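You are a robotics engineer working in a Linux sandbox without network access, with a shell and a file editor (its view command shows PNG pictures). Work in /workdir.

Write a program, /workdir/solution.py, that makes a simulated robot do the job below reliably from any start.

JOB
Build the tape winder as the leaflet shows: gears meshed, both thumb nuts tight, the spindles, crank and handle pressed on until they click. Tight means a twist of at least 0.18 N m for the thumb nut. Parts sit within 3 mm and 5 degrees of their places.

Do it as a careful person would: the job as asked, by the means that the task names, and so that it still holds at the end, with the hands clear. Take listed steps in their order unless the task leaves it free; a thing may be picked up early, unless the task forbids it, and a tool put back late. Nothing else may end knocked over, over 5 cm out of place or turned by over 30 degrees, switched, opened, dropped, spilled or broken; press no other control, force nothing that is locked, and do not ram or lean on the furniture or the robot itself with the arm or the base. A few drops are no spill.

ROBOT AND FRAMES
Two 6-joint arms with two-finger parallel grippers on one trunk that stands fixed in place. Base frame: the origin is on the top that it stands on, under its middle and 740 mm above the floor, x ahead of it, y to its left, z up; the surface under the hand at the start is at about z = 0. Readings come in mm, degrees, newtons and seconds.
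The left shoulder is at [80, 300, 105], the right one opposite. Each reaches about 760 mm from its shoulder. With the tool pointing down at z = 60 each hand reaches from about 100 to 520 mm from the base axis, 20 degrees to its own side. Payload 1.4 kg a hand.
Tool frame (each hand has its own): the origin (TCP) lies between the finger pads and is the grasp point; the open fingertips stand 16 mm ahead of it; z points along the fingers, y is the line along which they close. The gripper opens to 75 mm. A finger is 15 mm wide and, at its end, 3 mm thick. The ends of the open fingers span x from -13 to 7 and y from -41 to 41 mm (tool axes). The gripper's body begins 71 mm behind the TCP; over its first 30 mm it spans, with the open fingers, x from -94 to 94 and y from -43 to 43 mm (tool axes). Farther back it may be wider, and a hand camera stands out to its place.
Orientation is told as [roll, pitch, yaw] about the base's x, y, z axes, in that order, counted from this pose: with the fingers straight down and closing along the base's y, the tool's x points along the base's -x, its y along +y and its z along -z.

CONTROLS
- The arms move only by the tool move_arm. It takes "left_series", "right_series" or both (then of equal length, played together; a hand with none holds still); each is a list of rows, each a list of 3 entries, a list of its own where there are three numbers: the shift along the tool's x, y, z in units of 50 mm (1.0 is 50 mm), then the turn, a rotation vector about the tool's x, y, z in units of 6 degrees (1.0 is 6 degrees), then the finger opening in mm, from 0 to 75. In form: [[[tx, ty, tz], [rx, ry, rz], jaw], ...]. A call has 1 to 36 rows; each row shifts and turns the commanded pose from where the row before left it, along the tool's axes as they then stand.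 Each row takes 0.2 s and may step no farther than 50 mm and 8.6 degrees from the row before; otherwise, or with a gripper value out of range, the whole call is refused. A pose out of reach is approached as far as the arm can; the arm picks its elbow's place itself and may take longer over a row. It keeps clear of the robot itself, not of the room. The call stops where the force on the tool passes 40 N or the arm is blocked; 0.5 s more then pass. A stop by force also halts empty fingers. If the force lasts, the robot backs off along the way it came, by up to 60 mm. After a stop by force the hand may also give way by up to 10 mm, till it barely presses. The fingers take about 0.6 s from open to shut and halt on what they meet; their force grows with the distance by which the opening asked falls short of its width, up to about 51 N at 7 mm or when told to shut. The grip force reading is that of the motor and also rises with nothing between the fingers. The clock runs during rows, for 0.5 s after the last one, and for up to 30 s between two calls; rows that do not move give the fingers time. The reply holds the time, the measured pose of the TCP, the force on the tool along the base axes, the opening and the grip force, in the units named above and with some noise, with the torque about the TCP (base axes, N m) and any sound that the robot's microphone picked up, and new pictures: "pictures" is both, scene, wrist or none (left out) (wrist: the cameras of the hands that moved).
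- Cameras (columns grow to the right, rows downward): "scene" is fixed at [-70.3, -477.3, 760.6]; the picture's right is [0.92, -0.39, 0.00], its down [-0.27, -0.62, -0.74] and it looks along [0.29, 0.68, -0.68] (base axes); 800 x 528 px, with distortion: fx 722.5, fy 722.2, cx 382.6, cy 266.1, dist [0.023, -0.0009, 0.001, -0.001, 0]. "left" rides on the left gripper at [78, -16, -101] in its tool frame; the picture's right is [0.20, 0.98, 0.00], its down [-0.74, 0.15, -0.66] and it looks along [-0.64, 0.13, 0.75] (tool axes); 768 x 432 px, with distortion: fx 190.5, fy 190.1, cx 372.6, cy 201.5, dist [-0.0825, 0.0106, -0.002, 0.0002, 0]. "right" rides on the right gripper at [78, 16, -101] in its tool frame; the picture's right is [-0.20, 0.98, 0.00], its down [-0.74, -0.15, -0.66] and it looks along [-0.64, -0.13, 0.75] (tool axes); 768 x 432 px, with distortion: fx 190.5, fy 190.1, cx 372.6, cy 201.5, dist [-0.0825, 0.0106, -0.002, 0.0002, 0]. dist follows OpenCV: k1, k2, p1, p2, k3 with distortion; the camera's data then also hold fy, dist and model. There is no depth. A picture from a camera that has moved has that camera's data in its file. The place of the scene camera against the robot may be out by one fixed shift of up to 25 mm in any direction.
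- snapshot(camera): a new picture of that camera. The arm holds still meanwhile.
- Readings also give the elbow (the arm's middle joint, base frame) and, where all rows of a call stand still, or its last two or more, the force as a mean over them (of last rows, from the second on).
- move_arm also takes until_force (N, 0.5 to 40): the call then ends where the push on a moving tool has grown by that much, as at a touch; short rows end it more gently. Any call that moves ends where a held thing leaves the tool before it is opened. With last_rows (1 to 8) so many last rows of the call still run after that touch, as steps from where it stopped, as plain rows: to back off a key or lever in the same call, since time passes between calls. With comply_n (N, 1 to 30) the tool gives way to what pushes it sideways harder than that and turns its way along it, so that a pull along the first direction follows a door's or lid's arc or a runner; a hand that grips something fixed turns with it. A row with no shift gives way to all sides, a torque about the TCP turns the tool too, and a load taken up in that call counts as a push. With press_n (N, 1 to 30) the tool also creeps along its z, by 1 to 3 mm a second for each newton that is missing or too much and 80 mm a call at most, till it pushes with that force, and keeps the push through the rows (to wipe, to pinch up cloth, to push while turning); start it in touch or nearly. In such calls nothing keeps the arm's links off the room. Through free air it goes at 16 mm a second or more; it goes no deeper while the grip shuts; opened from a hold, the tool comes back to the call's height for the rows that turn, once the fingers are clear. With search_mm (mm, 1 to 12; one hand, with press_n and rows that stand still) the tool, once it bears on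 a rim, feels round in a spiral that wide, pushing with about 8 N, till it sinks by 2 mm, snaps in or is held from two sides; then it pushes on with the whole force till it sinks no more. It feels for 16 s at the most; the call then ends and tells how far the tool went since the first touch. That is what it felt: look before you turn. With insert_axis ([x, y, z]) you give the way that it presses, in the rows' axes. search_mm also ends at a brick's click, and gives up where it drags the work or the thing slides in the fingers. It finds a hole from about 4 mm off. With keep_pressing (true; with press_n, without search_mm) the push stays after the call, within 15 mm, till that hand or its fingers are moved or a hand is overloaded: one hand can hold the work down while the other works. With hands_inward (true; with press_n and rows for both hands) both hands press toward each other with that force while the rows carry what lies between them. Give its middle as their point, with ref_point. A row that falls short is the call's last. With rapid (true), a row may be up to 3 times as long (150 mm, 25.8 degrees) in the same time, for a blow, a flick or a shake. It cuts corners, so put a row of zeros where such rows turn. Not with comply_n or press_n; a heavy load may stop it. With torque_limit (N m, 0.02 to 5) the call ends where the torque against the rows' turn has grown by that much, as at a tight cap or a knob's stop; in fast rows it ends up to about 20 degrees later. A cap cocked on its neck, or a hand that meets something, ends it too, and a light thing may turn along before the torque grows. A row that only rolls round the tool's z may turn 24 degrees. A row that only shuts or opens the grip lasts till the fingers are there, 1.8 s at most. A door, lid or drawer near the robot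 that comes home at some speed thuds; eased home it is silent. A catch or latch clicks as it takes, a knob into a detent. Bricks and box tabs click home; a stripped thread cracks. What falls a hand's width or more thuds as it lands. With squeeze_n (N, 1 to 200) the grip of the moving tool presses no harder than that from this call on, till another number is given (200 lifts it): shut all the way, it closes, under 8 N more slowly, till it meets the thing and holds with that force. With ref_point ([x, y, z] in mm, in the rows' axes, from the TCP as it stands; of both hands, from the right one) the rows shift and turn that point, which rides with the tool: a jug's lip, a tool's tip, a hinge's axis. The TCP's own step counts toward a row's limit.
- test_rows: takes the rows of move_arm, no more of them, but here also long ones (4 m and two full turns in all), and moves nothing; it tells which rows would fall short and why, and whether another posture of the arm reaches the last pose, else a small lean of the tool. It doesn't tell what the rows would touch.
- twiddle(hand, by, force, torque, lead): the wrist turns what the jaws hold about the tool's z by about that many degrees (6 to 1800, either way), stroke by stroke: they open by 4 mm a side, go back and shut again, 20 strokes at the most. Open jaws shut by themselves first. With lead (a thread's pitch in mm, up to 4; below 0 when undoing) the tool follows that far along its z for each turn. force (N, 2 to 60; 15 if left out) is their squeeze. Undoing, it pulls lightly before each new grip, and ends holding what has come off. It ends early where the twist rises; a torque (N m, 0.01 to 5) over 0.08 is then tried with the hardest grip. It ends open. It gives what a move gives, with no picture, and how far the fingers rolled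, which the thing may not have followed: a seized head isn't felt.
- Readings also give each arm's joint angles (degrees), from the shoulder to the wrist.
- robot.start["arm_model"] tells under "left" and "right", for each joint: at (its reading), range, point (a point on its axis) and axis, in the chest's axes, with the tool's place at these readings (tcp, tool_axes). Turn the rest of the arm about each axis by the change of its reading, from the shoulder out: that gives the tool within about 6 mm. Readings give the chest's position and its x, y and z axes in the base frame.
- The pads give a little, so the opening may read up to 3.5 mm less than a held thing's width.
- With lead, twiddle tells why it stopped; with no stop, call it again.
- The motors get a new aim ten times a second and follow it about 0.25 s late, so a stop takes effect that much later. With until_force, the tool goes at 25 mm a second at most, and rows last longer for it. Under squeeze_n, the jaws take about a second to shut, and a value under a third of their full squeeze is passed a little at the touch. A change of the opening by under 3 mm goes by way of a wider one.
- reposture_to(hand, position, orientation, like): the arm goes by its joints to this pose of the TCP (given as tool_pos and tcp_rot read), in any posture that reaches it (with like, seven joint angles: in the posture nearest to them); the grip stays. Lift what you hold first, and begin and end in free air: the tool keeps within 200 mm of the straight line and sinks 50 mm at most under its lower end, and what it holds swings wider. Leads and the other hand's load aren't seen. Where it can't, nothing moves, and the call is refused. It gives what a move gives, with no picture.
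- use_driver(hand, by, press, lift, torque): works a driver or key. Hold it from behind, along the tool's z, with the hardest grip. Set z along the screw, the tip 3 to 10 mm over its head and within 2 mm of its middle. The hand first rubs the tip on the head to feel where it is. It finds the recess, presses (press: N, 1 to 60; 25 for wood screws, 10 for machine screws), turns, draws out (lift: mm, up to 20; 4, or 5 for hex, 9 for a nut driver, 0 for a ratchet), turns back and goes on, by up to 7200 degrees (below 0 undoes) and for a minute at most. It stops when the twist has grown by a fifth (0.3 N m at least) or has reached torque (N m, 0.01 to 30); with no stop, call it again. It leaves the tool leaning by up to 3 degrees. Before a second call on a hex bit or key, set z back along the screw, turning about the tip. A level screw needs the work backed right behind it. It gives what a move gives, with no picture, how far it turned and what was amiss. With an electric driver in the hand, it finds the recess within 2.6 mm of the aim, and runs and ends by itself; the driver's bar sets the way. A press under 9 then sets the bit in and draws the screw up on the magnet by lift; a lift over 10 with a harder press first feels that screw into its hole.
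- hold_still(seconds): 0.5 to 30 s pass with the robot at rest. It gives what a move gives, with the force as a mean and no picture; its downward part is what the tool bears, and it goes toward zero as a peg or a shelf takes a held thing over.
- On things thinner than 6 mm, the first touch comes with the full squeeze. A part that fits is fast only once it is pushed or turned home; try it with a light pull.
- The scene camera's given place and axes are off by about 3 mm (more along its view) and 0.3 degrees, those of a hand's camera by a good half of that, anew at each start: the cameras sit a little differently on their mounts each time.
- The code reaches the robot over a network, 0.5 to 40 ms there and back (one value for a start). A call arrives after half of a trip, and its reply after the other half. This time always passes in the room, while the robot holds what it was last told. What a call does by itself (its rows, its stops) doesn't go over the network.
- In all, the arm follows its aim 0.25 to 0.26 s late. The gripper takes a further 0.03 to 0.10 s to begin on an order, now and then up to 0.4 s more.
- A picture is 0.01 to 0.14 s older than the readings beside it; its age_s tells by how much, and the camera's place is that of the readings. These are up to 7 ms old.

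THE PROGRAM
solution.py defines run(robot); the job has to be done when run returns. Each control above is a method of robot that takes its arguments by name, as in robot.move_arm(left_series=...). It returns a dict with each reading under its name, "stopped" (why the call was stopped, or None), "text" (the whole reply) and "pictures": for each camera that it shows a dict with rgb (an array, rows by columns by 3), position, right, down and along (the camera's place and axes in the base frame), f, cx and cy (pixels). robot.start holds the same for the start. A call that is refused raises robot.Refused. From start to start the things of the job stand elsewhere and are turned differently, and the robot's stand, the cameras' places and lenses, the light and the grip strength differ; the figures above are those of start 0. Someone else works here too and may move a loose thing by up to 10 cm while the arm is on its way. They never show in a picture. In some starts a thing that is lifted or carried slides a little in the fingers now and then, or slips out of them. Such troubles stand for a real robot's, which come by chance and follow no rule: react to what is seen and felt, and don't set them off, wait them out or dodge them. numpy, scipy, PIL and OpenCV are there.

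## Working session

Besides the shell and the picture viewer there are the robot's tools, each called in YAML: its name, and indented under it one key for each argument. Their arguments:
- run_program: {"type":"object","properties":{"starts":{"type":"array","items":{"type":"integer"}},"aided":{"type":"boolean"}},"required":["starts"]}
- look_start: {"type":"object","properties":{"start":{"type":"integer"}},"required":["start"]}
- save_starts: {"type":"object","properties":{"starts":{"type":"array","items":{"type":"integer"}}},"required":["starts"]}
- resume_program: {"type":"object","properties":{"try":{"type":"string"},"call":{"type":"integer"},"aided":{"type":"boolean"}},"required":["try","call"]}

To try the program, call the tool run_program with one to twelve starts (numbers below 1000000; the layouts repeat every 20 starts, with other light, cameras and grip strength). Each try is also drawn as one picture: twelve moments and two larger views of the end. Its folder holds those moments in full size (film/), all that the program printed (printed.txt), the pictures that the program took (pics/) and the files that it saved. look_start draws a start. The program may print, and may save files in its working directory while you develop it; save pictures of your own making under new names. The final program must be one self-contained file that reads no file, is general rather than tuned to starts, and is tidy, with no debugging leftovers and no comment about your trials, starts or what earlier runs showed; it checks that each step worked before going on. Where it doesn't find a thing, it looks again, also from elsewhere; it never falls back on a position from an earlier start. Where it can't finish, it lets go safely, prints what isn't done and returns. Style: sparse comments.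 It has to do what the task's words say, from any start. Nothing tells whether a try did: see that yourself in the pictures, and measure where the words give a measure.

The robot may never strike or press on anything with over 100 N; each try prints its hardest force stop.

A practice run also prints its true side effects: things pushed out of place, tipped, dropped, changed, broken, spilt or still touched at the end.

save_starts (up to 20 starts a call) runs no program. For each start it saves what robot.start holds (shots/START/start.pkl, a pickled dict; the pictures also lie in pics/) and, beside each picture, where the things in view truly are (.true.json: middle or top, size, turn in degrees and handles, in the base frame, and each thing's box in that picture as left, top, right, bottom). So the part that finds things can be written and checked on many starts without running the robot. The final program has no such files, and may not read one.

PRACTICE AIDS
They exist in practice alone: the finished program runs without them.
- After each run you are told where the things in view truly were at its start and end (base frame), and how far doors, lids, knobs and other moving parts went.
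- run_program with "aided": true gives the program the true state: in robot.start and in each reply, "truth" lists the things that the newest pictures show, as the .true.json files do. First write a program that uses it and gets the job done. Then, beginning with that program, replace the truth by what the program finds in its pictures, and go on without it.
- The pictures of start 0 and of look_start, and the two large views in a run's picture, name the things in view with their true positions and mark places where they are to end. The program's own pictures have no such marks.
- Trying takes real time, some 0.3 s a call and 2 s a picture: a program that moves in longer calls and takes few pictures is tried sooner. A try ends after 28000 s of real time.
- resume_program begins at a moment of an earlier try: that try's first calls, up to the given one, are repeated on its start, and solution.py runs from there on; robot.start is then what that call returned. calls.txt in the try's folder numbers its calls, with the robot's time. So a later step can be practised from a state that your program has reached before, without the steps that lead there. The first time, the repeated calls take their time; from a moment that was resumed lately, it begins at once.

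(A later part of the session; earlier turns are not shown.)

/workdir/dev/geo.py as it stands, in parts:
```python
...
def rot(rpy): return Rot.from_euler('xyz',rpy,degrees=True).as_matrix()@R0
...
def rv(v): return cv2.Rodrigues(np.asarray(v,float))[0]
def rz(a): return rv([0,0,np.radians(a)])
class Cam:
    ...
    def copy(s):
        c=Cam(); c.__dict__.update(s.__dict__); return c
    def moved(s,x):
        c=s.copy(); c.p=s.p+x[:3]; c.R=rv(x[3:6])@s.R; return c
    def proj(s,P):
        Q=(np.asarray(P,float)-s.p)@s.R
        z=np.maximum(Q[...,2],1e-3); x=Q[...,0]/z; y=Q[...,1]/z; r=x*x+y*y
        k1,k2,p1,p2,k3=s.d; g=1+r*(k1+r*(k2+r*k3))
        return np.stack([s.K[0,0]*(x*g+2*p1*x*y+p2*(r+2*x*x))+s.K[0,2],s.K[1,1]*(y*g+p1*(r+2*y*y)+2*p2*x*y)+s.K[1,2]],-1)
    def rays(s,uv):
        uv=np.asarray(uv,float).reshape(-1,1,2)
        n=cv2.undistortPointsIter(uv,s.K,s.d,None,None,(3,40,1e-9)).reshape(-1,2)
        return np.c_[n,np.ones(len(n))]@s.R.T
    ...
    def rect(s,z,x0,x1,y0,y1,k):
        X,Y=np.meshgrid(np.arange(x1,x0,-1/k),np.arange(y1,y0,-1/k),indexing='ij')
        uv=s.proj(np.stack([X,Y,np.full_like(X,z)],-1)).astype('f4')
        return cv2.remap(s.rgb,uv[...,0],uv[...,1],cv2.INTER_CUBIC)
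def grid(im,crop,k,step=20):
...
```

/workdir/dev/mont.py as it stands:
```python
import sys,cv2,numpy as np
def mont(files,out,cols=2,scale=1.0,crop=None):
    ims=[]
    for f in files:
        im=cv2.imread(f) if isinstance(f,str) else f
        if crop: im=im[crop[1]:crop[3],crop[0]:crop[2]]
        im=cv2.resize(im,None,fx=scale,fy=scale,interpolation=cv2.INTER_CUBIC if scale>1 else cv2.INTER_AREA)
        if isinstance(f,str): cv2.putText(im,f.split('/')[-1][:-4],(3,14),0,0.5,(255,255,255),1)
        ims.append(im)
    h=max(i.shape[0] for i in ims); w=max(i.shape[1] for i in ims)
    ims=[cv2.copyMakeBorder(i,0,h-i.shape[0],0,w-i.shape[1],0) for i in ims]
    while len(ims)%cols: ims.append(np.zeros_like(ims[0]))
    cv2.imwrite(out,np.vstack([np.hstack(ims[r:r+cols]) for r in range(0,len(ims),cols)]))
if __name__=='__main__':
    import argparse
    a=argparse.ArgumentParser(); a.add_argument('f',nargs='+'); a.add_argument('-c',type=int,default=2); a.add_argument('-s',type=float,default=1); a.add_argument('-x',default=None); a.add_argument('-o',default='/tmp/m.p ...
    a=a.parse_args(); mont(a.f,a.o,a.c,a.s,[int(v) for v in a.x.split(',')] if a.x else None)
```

View /tmp/m.png

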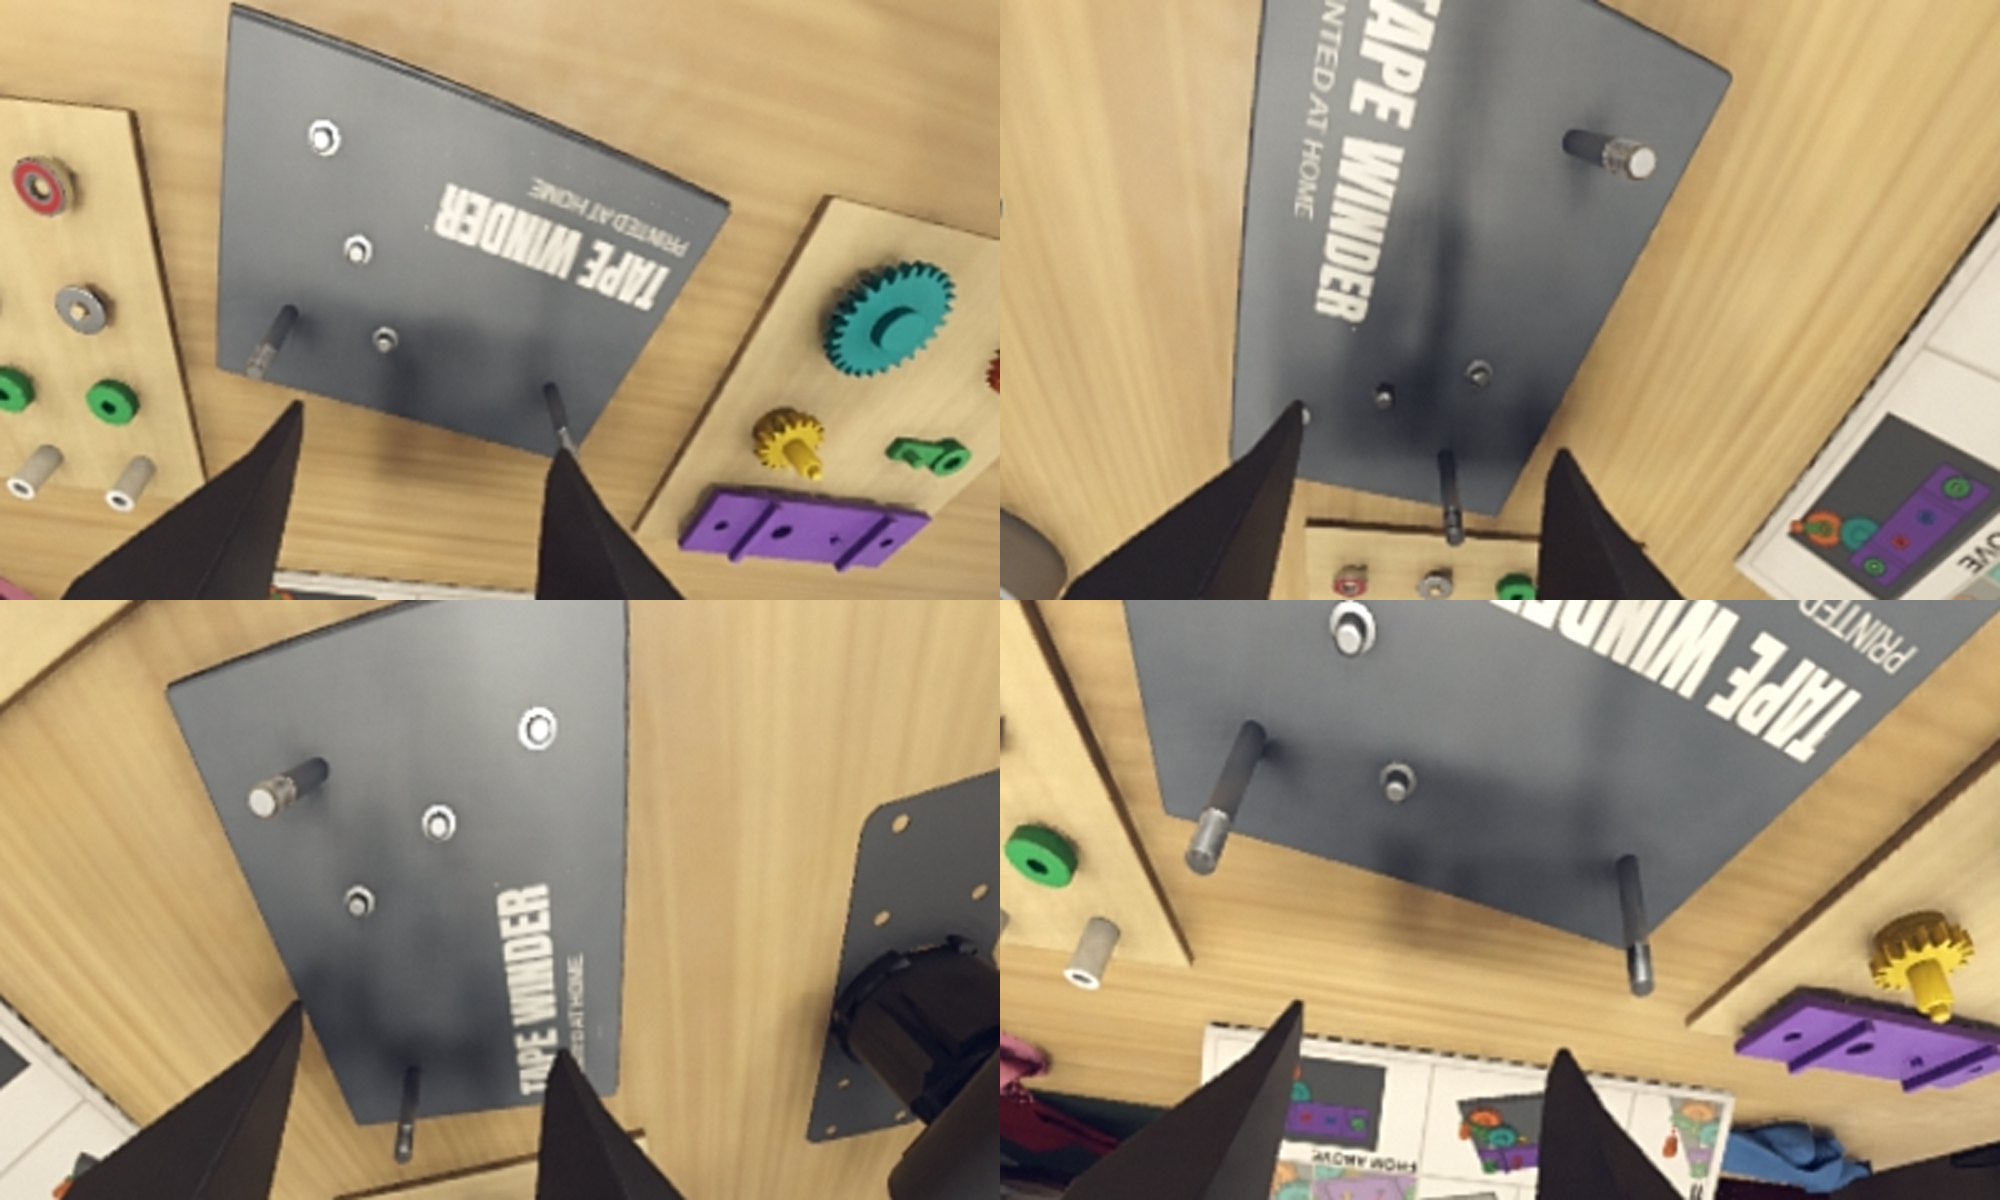

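```bash
cd /workdir; cat > /tmp/ba0.py <<'E'
import sys; sys.path.insert(0,'dev')
from geo import *
from scipy.optimize import least_squares
L=pickle.load(open('runs/004_start4/log.pkl','rb'))
A={1:((0,0),dict(nr=(232,14),nl=(729,210),fr=(217,367),s3=(322,138),s2=(357,253),s1=(385,341),rf=(290,312),rt=(254,371),lf=(549,388))),
7:((1000,0),dict(fl=(1731,76),fr=(1497,515),lf=(1574,141),lt=(1640,161),rf=(1446,456),rt=(1455,537),s1=(1480,376),s2=(1384,398))),
10:((0,600),dict(fr=(167,689),fl=(361,1124),nl=(615,1094),rf=(317,770),rt=(262,802),lf=(412,1071),lt=(403,1156),s3=(539,729),s2=(439,826),s1=(357,906))),
11:((1000,600),dict(fr=(1168,812),rf=(1253,731),rt=(1201,860),lf=(1629,862),lt=(1641,987),s2=(1349,635),s1=(1396,788)))}
Rb=rz(-9); pb=np.array([262,192,0.])
def pts(m):
    zt,zs=m[:2]
    return dict(nr=[-75,-105,zt],nl=[-75,105,zt],fr=[75,-105,zt],fl=[75,105,zt],s1=[m[2],m[3],zs],s2=[m[4],m[5],zs],s3=[m[6],m[7],zs],rf=[m[8],m[9],zt],rt=[m[8],m[9],75],lf=[m[10],m[11],zt],lt=[m[10],m[11],75])
cams={i:Cam(L[i]['pictures']['left']) for i in A}
def res(x):
    P=pts(x[:12]); r=[]
    for k,(i,(o,d)) in enumerate(A.items()):
        c=cams[i].moved(x[12+6*k:18+6*k])
        for n,uv in d.items():
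            u=(np.array(uv)-o+.5)/2.5-.5+[200,0]
            r+=list(c.proj(Rb@P[n]+pb)-u)
    return np.array(r)
x=np.r_[12,20,30,-20,0,-40,-40,-60,40,-65,40,65,np.zeros(24)]
s=least_squares(res,x); print(s.x[:12].round(1),np.std(s.fun))
for k,i in enumerate(A):
    x=s.x[12+6*k:18+6*k]; r=L[i]; c=cams[i]; c2=c.moved(x)
    t=np.array(r['left_tool_pos']); t2=c2.p+rv(x[3:])@(t-c.p)
    print(i,x[:3].round(1),np.degrees(x[3:]).round(1),'tcp err',(t2-t).round(1))
E
python3 /tmp/ba0.py
```

```text
[ 16.   21.   31.9 -21.6  -6.5 -43.7 -45.1 -66.1  32.3 -70.4  32.1  71. ] 0.4346220087826397
1 [-10.6   3.3   6.2] [-0.3 -3.8 -3.2] tcp err [-3.4 -1.7 11.4]
7 [-1.9 -3.9  7.3] [-1.3 -3.4 -3.5] tcp err [-0.9 -7.2 10.1]
10 [-13.4  -4.6   6.1] [ 1.1 -3.7 -2.9] tcp err [-3.1 -4.2  9.6]
11 [-9.3  1.7  5.2] [ 0.4 -4.  -2.7] tcp err [-4.8 -3.3 13.3]
```

```bash
cd /workdir; cat > /tmp/r.py <<'E'
import sys; sys.path.insert(0,'dev')
from geo import *
from scipy.optimize import least_squares
import json, itertools
def truecam(i):
    s=pickle.load(open(f'shots/{i}/start.pkl','rb')); c=Cam(s['pictures']['scene'])
    T=json.load(open(f'shots/{i}/pics/000_scene.true.json'))['things']
    def res(x):
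        k=c.moved(x); r=[]
        for t in T:
            P=np.array(list(itertools.product([-.5,.5],repeat=3)))*t['size']@rz(t['yaw']).T+t['centre']
            u=k.proj(P); r+=list((u.min(0)+u.max(0))/2-(np.array(t['box'][:2])+t['box'][2:])/2)
        return np.r_[r,x[3:]*100]
    o=least_squares(res,np.zeros(6),loss='soft_l1'); print(i,o.x[:3].round(1),np.degrees(o.x[3:]).round(2),np.std(o.fun))
    return c.moved(o.x)
ims=[]
for i,z,box in ((1,9,(180,460,-180,90)),(8,9,(170,450,330,600))):
    c=truecam(i); o=c.rect(z,*box,3)[:,:,::-1].copy()
    for x in range(box[0]//20*20+20,box[1],20): cv2.putText(o,'-%d'%x,(0,(box[1]-x)*3+4),0,.4,(0,0,0),1)
    for y in range(box[2]//20*20+20,box[3],20): cv2.putText(o,'|%d'%y,((box[3]-y)*3-1,12),0,.4,(0,0,0),1)
    ims.append(o)
cv2.imwrite('/tmp/m.png',np.hstack(ims))
E
python3 /tmp/r.py
```

```text
Traceback (most recent call last):
  File "/tmp/r.py", line 18, in <module>
    c=truecam(i); o=c.rect(z,*box,3)[:,:,::-1].copy()
  File "/tmp/r.py", line 14, in truecam
    o=least_squares(res,np.zeros(6),loss='soft_l1'); print(i,o.x[:3].round(1),np.degrees(o.x[3:]).round(2),np.std(o.fun))
  File "/tmp/r.py", line 12, in res
    u=k.proj(P); r+=list((u.min(0)+u.max(0))/2-(np.array(t['box'][:2])+t['box'][2:])/2)
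                                                         ~^^^^^^^
KeyError: 'box'
```

View /tmp/m.png

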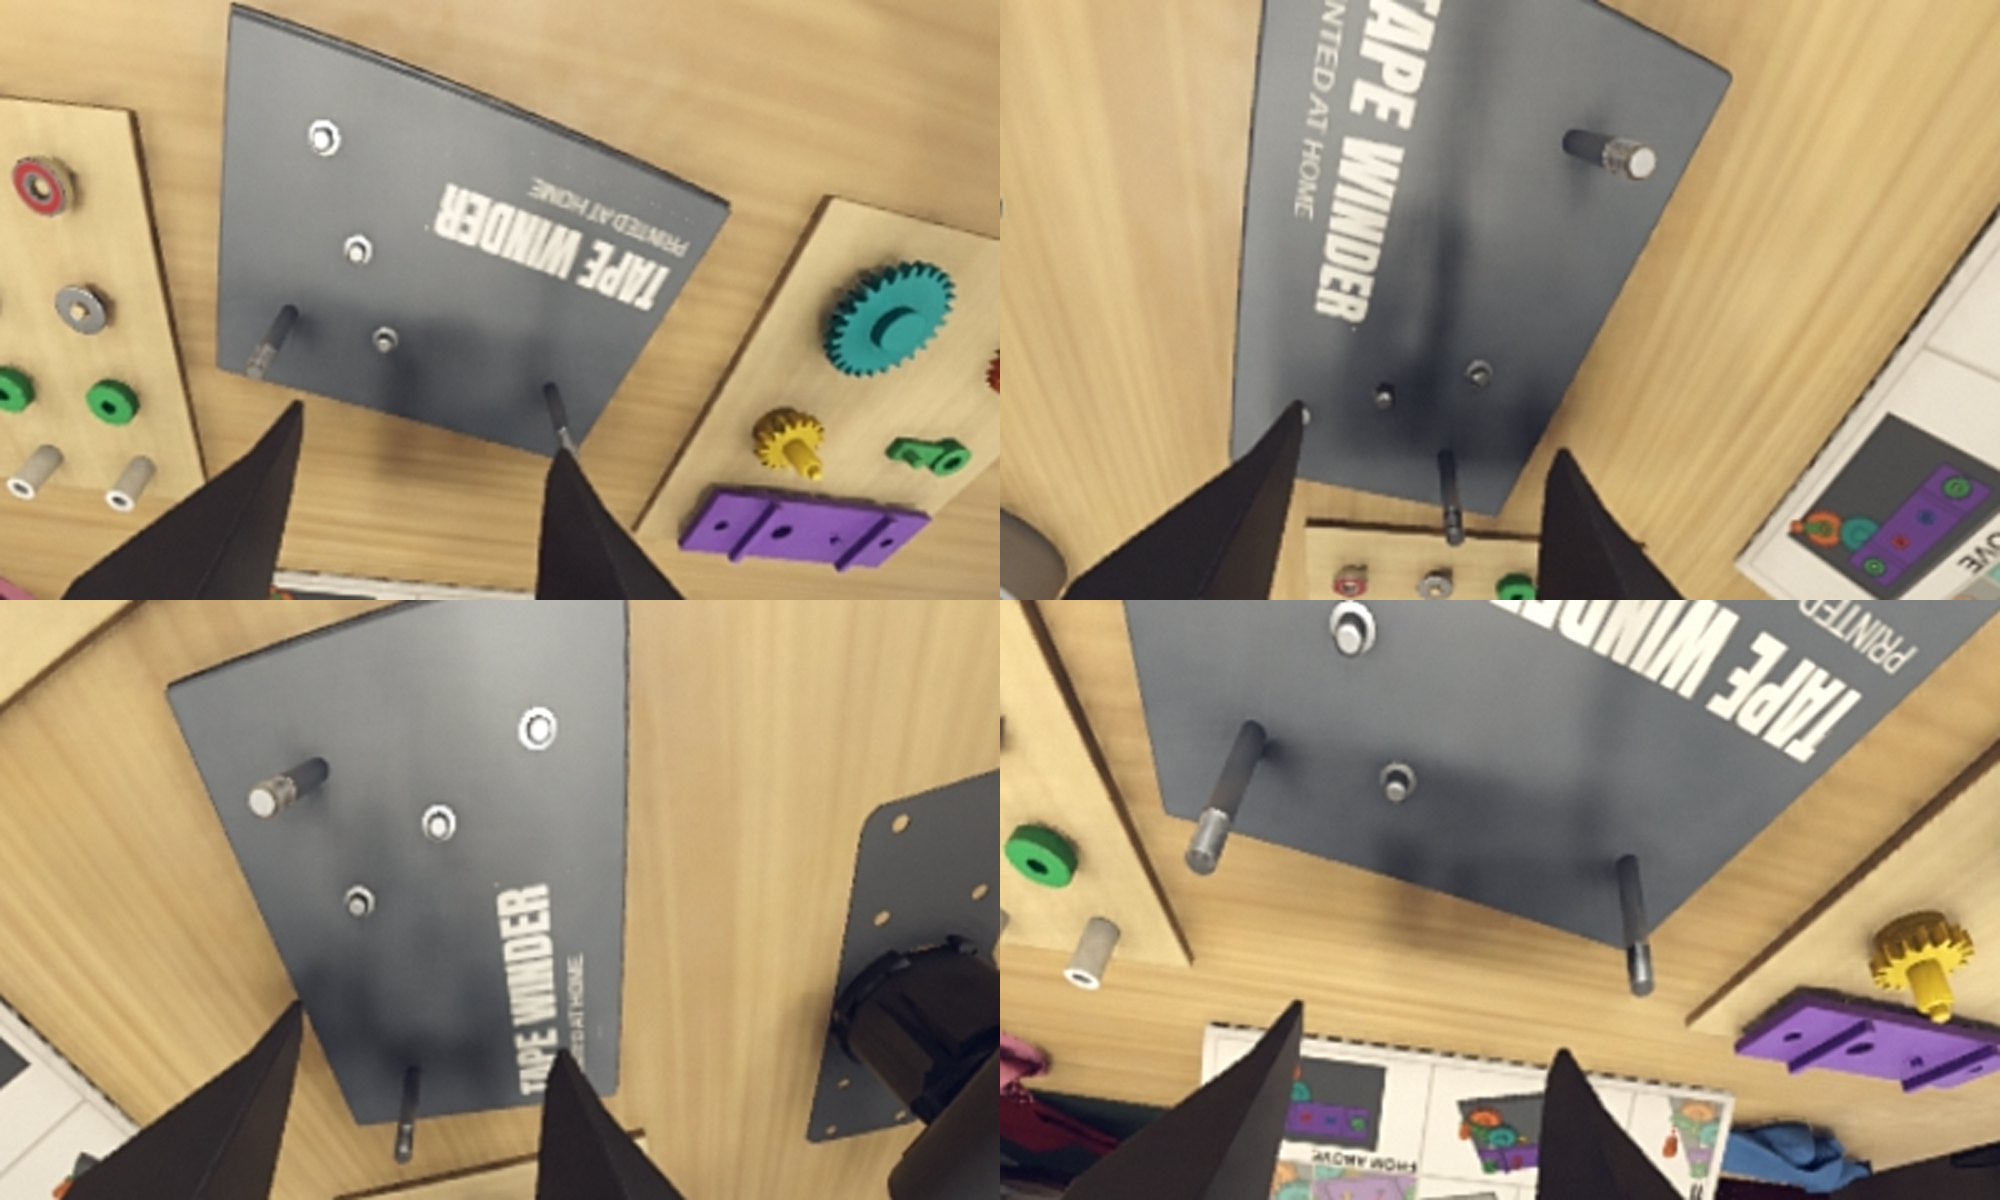

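```bash
cd /workdir; rm /tmp/m.png; sed -i "s/        for t in T:/        for t in [t for t in T if 'box' in t]:/" /tmp/r.py; python3 /tmp/r.py
```

```text
1 [-1.8 -1.5  4.4] [-0.54  0.56 -0.27] 3.4477221624791325
8 [-6.4 -5.8 -2.8] [ 0.14  0.43 -0.08] 1.3703671187504576
```

View /tmp/m.png

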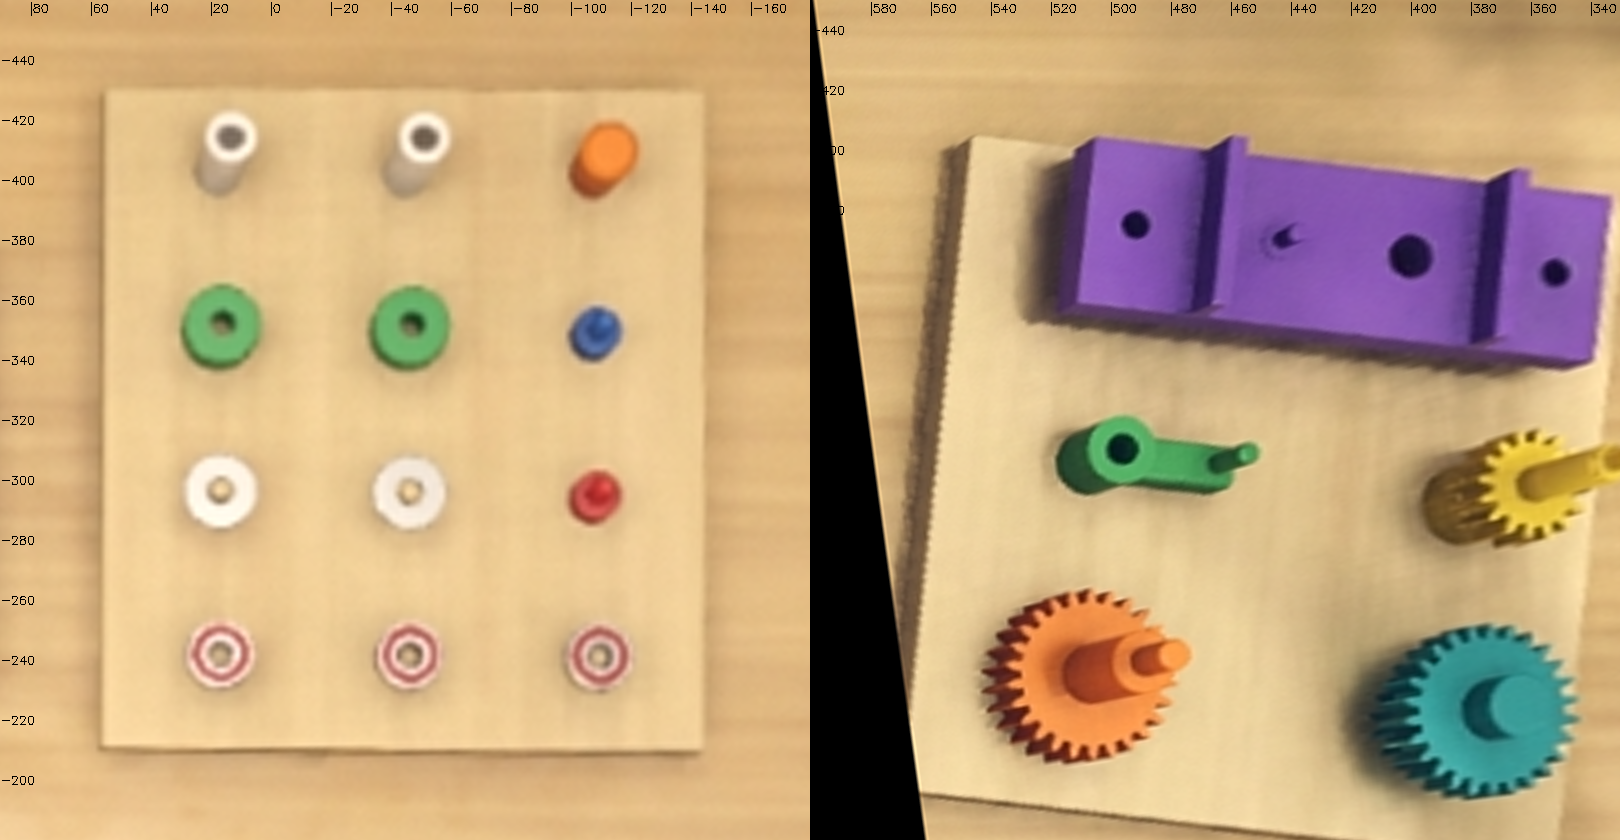

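```bash
cd /workdir; cat > dev/kin.py <<'E'
from geo import *
class Kin:
    def __init__(s,start,hand='left'):
        m=start['arm_model'][hand]; k=[0,1,3,4,5,6]; o=np.array(start['chest position'])
        s.at=np.radians(m['at'])[k]; s.pt=np.array(m['point'])[k]+o; s.ax=np.array(m['axis'])[k]; s.ax/=np.linalg.norm(s.ax,axis=1)[:,None]
        s.rng=np.radians(m['range'])[k]; s.tcp=np.array(m['tcp'])+o; u,_,vt=np.linalg.svd(np.array(m['tool_axes']).T); s.R=u@vt
    def fk(s,q):
        R=np.eye(3); t=np.zeros(3); A=[];P=[]
        for i in range(6):
            A.append(R@s.ax[i]); P.append(R@s.pt[i]+t)
            Q=rv(s.ax[i]*(q[i]-s.at[i])); t=t+R@(s.pt[i]-Q@s.pt[i]); R=R@Q
        p=R@s.tcp+t; A=np.array(A);P=np.array(P)
        return p,R@s.R,np.vstack([np.cross(A,p-P).T,A.T])
    def ik(s,p,R,q):
        q=np.array(q,float)
        for _ in range(40):
            a,Q,J=s.fk(q); e=np.r_[p-a,Rot.from_matrix(R@Q.T).as_rotvec()]
            W=np.array([1,1,1,200,200,200.]); J=J*W[:,None]; e=e*W
            if np.abs(e).max()<1e-3: break
            d=np.linalg.solve(J.T@J+np.eye(6)*4,J.T@e); q+=d*min(1,.3/np.abs(d).max())
        return q,np.abs(e).max()
def joints(r,h='left'): return np.radians(r[h+'_joint angles'])[[0,1,3,4,5,6]]
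E
cat > /tmp/a.py <<'E'
import sys; sys.path.insert(0,'dev')
from kin import *
for st in (0,4):
    L=pickle.load(open(f'runs/004_start{st}/log.pkl','rb')); K=Kin(L[0]); E=[];C=[]
    for r in L:
        p,R,J=K.fk(joints(r)); Rr=rot(r['left_tcp_rot']); c=Cam(r['pictures']['left'])
        E.append(np.r_[p-r['left_tool_pos'],np.degrees(Rot.from_matrix(R@Rr.T).as_rotvec())])
        C.append(np.r_[Rr.T@(c.p-r['left_tool_pos']),Rot.from_matrix(Rr.T@c.R).as_rotvec(degrees=True)])
    print(np.mean(E,0).round(2),np.std(E,0).round(2)); print(np.mean(C,0).round(2),np.std(C,0).round(2))
print([ (r['left_grip_width']) for r in L[14:20]])
for i in range(0,20,3):
    s=pickle.load(open(f'shots/{i}/start.pkl','rb')); c=s['pictures']['left']; print(c['f'],c['fy'],c['cx'],c['cy'],c['dist'])
import json
for i in range(0,20,4):
    T={t['name']:t for c in ('scene','left') for t in json.load(open(f'shots/{i}/pics/000_{c}.true.json'))['things']}
    d=T['cassette deck']; R=rz(d['yaw']+90)
    print([(R.T@(np.array(T[n]['centre'])-d['centre']))[:2].round(1) for n in ('crank gear','double gear','spindle gear') if n in T])
E
python3 /tmp/a.py
```

```text
[-0.09 -0.01  0.02 -0.01  0.01 -0.  ] [0.22 0.2  0.25 0.04 0.05 0.04]
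[  77.66  -15.8  -101.38  -34.33  -27.98   74.7 ] [0.33 0.28 0.2  0.04 0.04 0.03]
[-0.12 -0.16  0.   -0.   -0.01  0.  ] [0.21 0.2  0.18 0.05 0.05 0.06]
[  77.42  -15.9  -101.25  -34.42  -27.9    74.64] [0.27 0.24 0.16 0.05 0.06 0.04]
[75.2, 75.2, 29.8, 10.0, 0.0, 74.7]
190.5 190.1 372.6 201.5 [-0.0825  0.0106 -0.002   0.0002  0.    ]
190.5 190.1 372.6 201.5 [-0.0825  0.0106 -0.002   0.0002  0.    ]
190.5 190.1 372.6 201.5 [-0.0825  0.0106 -0.002   0.0002  0.    ]
190.5 190.1 372.6 201.5 [-0.0825  0.0106 -0.002   0.0002  0.    ]
190.5 190.1 372.6 201.5 [-0.0825  0.0106 -0.002   0.0002  0.    ]
190.5 190.1 372.6 201.5 [-0.0825  0.0106 -0.002   0.0002  0.    ]
190.5 190.1 372.6 201.5 [-0.0825  0.0106 -0.002   0.0002  0.    ]
[array([-141.8,   60.9]), array([-143.3,  -58.5]), array([-69.7, -64.3])]
[array([-143.,   61.]), array([-144.1,  -59. ]), array([-70.3, -64.6])]
[array([-143.1,   60.4]), array([-143.6,  -59.3]), array([-70.6, -64.7])]
[array([-143.7,   58.7]), array([-143.3,  -60.7]), array([-70.6, -65.4])]
[array([-142.5,   59.2]), array([-142.2,  -60.1]), array([-69.6, -65. ])]
```

```bash
cd /workdir; python3 - <<'E'
import sys; sys.path.insert(0,'dev')
from geo import *
from mont import mont
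L=pickle.load(open('runs/004_start4/log.pkl','rb'))
g=lambda im:(255*(im/255.)**.6).astype('u1')
mont([grid(g(L[i]['pictures']['left']['rgb']),(200,140,530,320),3) for i in (19,16,18,37)],'/tmp/m.png',2)
E
```

```text
(no output)
```

View /tmp/m.png

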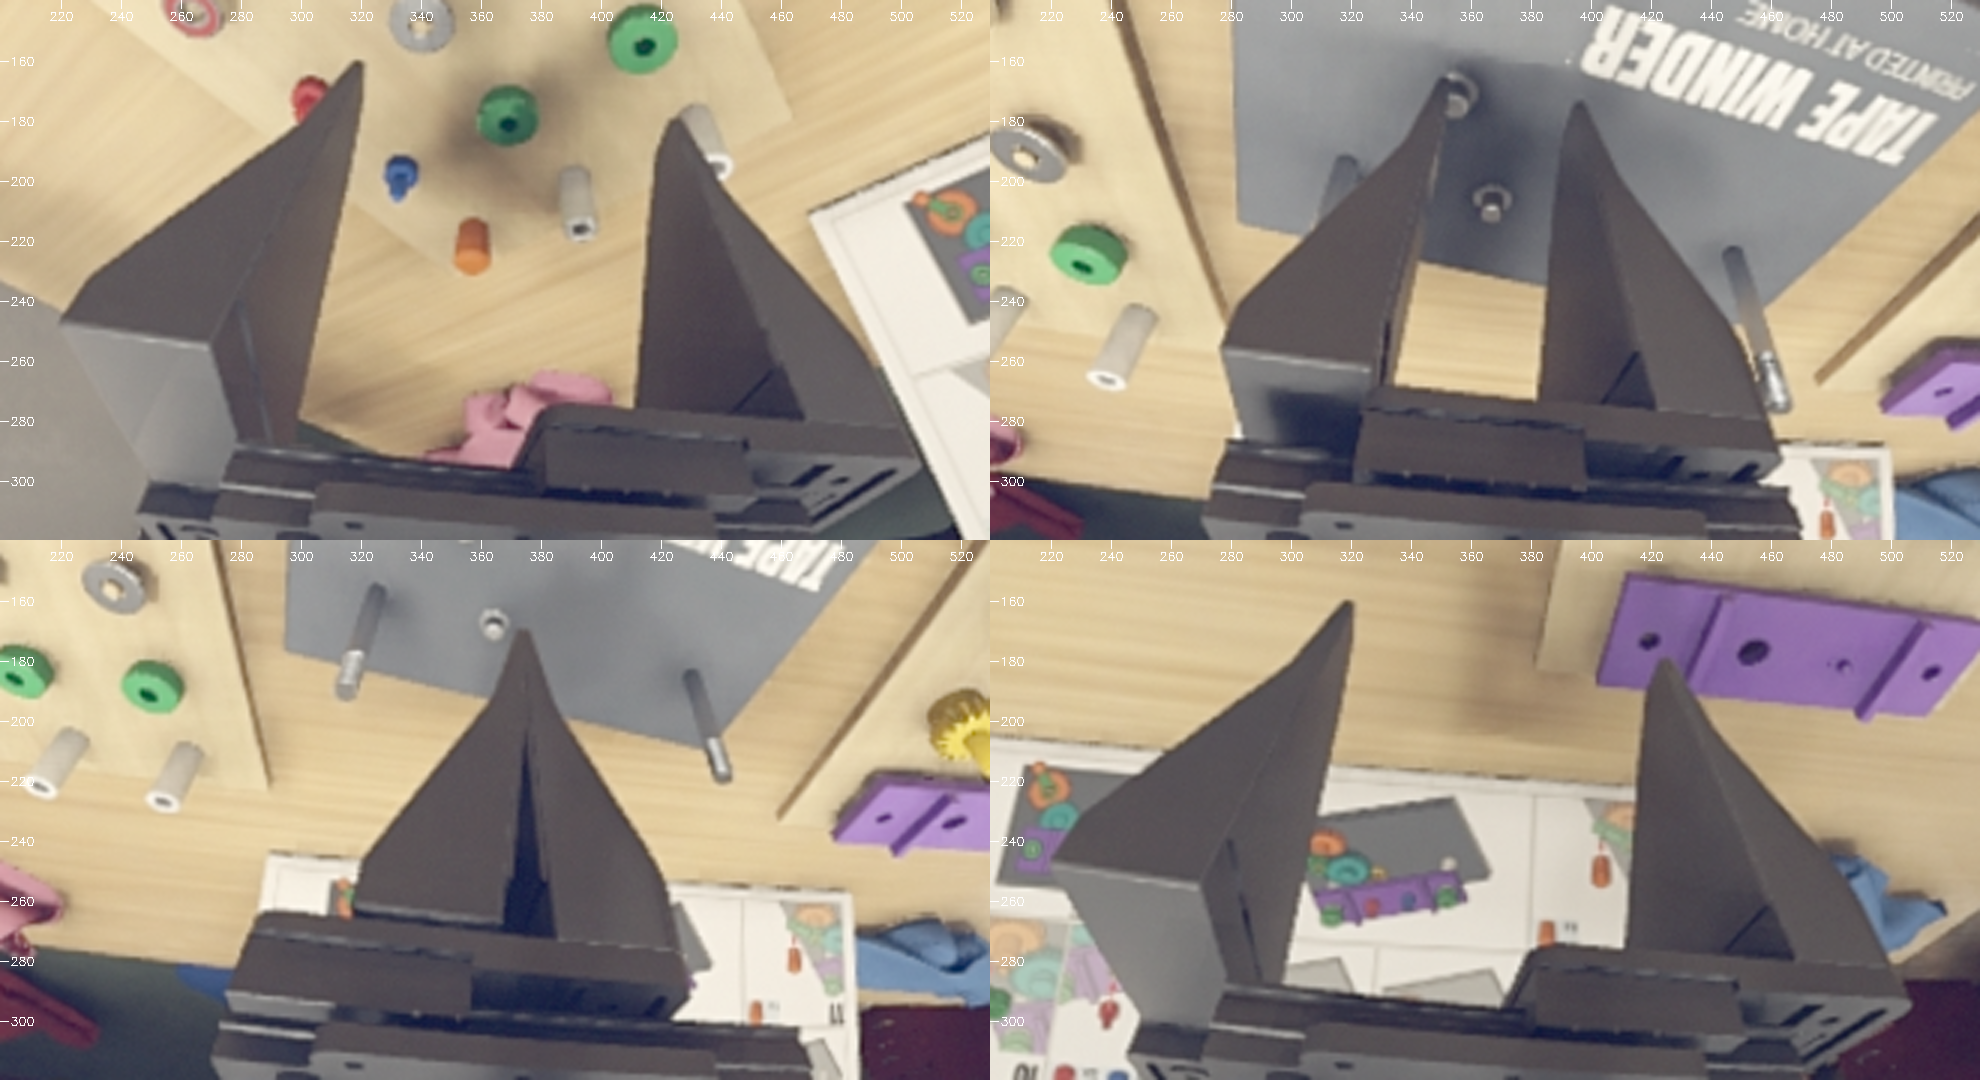

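```bash
cd /workdir; cat > /tmp/a.py <<'E'
import sys; sys.path.insert(0,'dev')
from kin import *
from scipy.optimize import least_squares
L=pickle.load(open('runs/004_start4/log.pkl','rb'))
r=L[19]; c=Cam(r['pictures']['left']); Rr=rot(r['left_tcp_rot']); c.R=Rr.T@c.R; c.p=np.array([77.6,-15.8,-101.3])
P={'Ltip':(-1,{75:(319.5,160),30:(351,166),0:(373,170)}),'Lknee':(-1,{75:(300,181),30:(337,189),0:(363,193)}),'Lout':(-1,{75:(230,232),30:(283,240),0:(321,246)}),'Lcor':(-1,{75:(220,247),30:(277.5,255)}),'Lin':(-1,{75:(270,254),30:(327,262),0:(367,266)}),
'Rtip':(1,{75:(425,179),30:(396,173),0:(375,170)}),'Rknee':(1,{75:(440,203),30:(409,198),0:(386,195)}),'Rout':(1,{75:(488,261),30:(447,252),0:(420,248)}),'Rin':(1,{75:(418,191),30:(391,184)})}
for n,(s,d) in P.items():
    o=least_squares(lambda x:np.concatenate([c.proj(x+[0,s*w/2,0])-u for w,u in d.items()]),np.zeros(3)); print(n,o.x.round(1),o.fun.std().round(2))
for u,y in (((299,278),-37.5),((411,275),37.5),((418,191),37.5),((319.5,160),-38.5),((425,179),38.5),((321,165),-37.5)):
    d=c.rays([u])[0]; print(u,(c.p+d*(y-c.p[1])/d[1]).round(1))
E
python3 /tmp/a.py
```

```text
Ltip [ 7.8 -1.  15. ] 0.37
Lknee [  6.5  -7.  -11. ] 0.74
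Lout [  8.5 -23.8 -53.7] 0.68
Lcor [  7.4 -24.4 -60.3] 0.15
Lin [  9.6  -4.2 -61.5] 0.7
Rtip [ 8.5  0.6 14.2] 0.27
Rknee [ 4.3  8.6 -6.4] 0.33
Rout [  8.9  20.7 -50.1] 1.91
Rin [-4.7  0.9 17.9] 0.82
(299, 278) [-39.5 -37.5 -46.5]
(411, 275) [-42.5  37.5 -34.7]
(418, 191) [-4.1 37.5 15.4]
(319.5, 160) [  7.5 -38.5  15.9]
(425, 179) [ 7.8 38.5 15.1]
(321, 165) [  3.2 -37.5  16.8]
```

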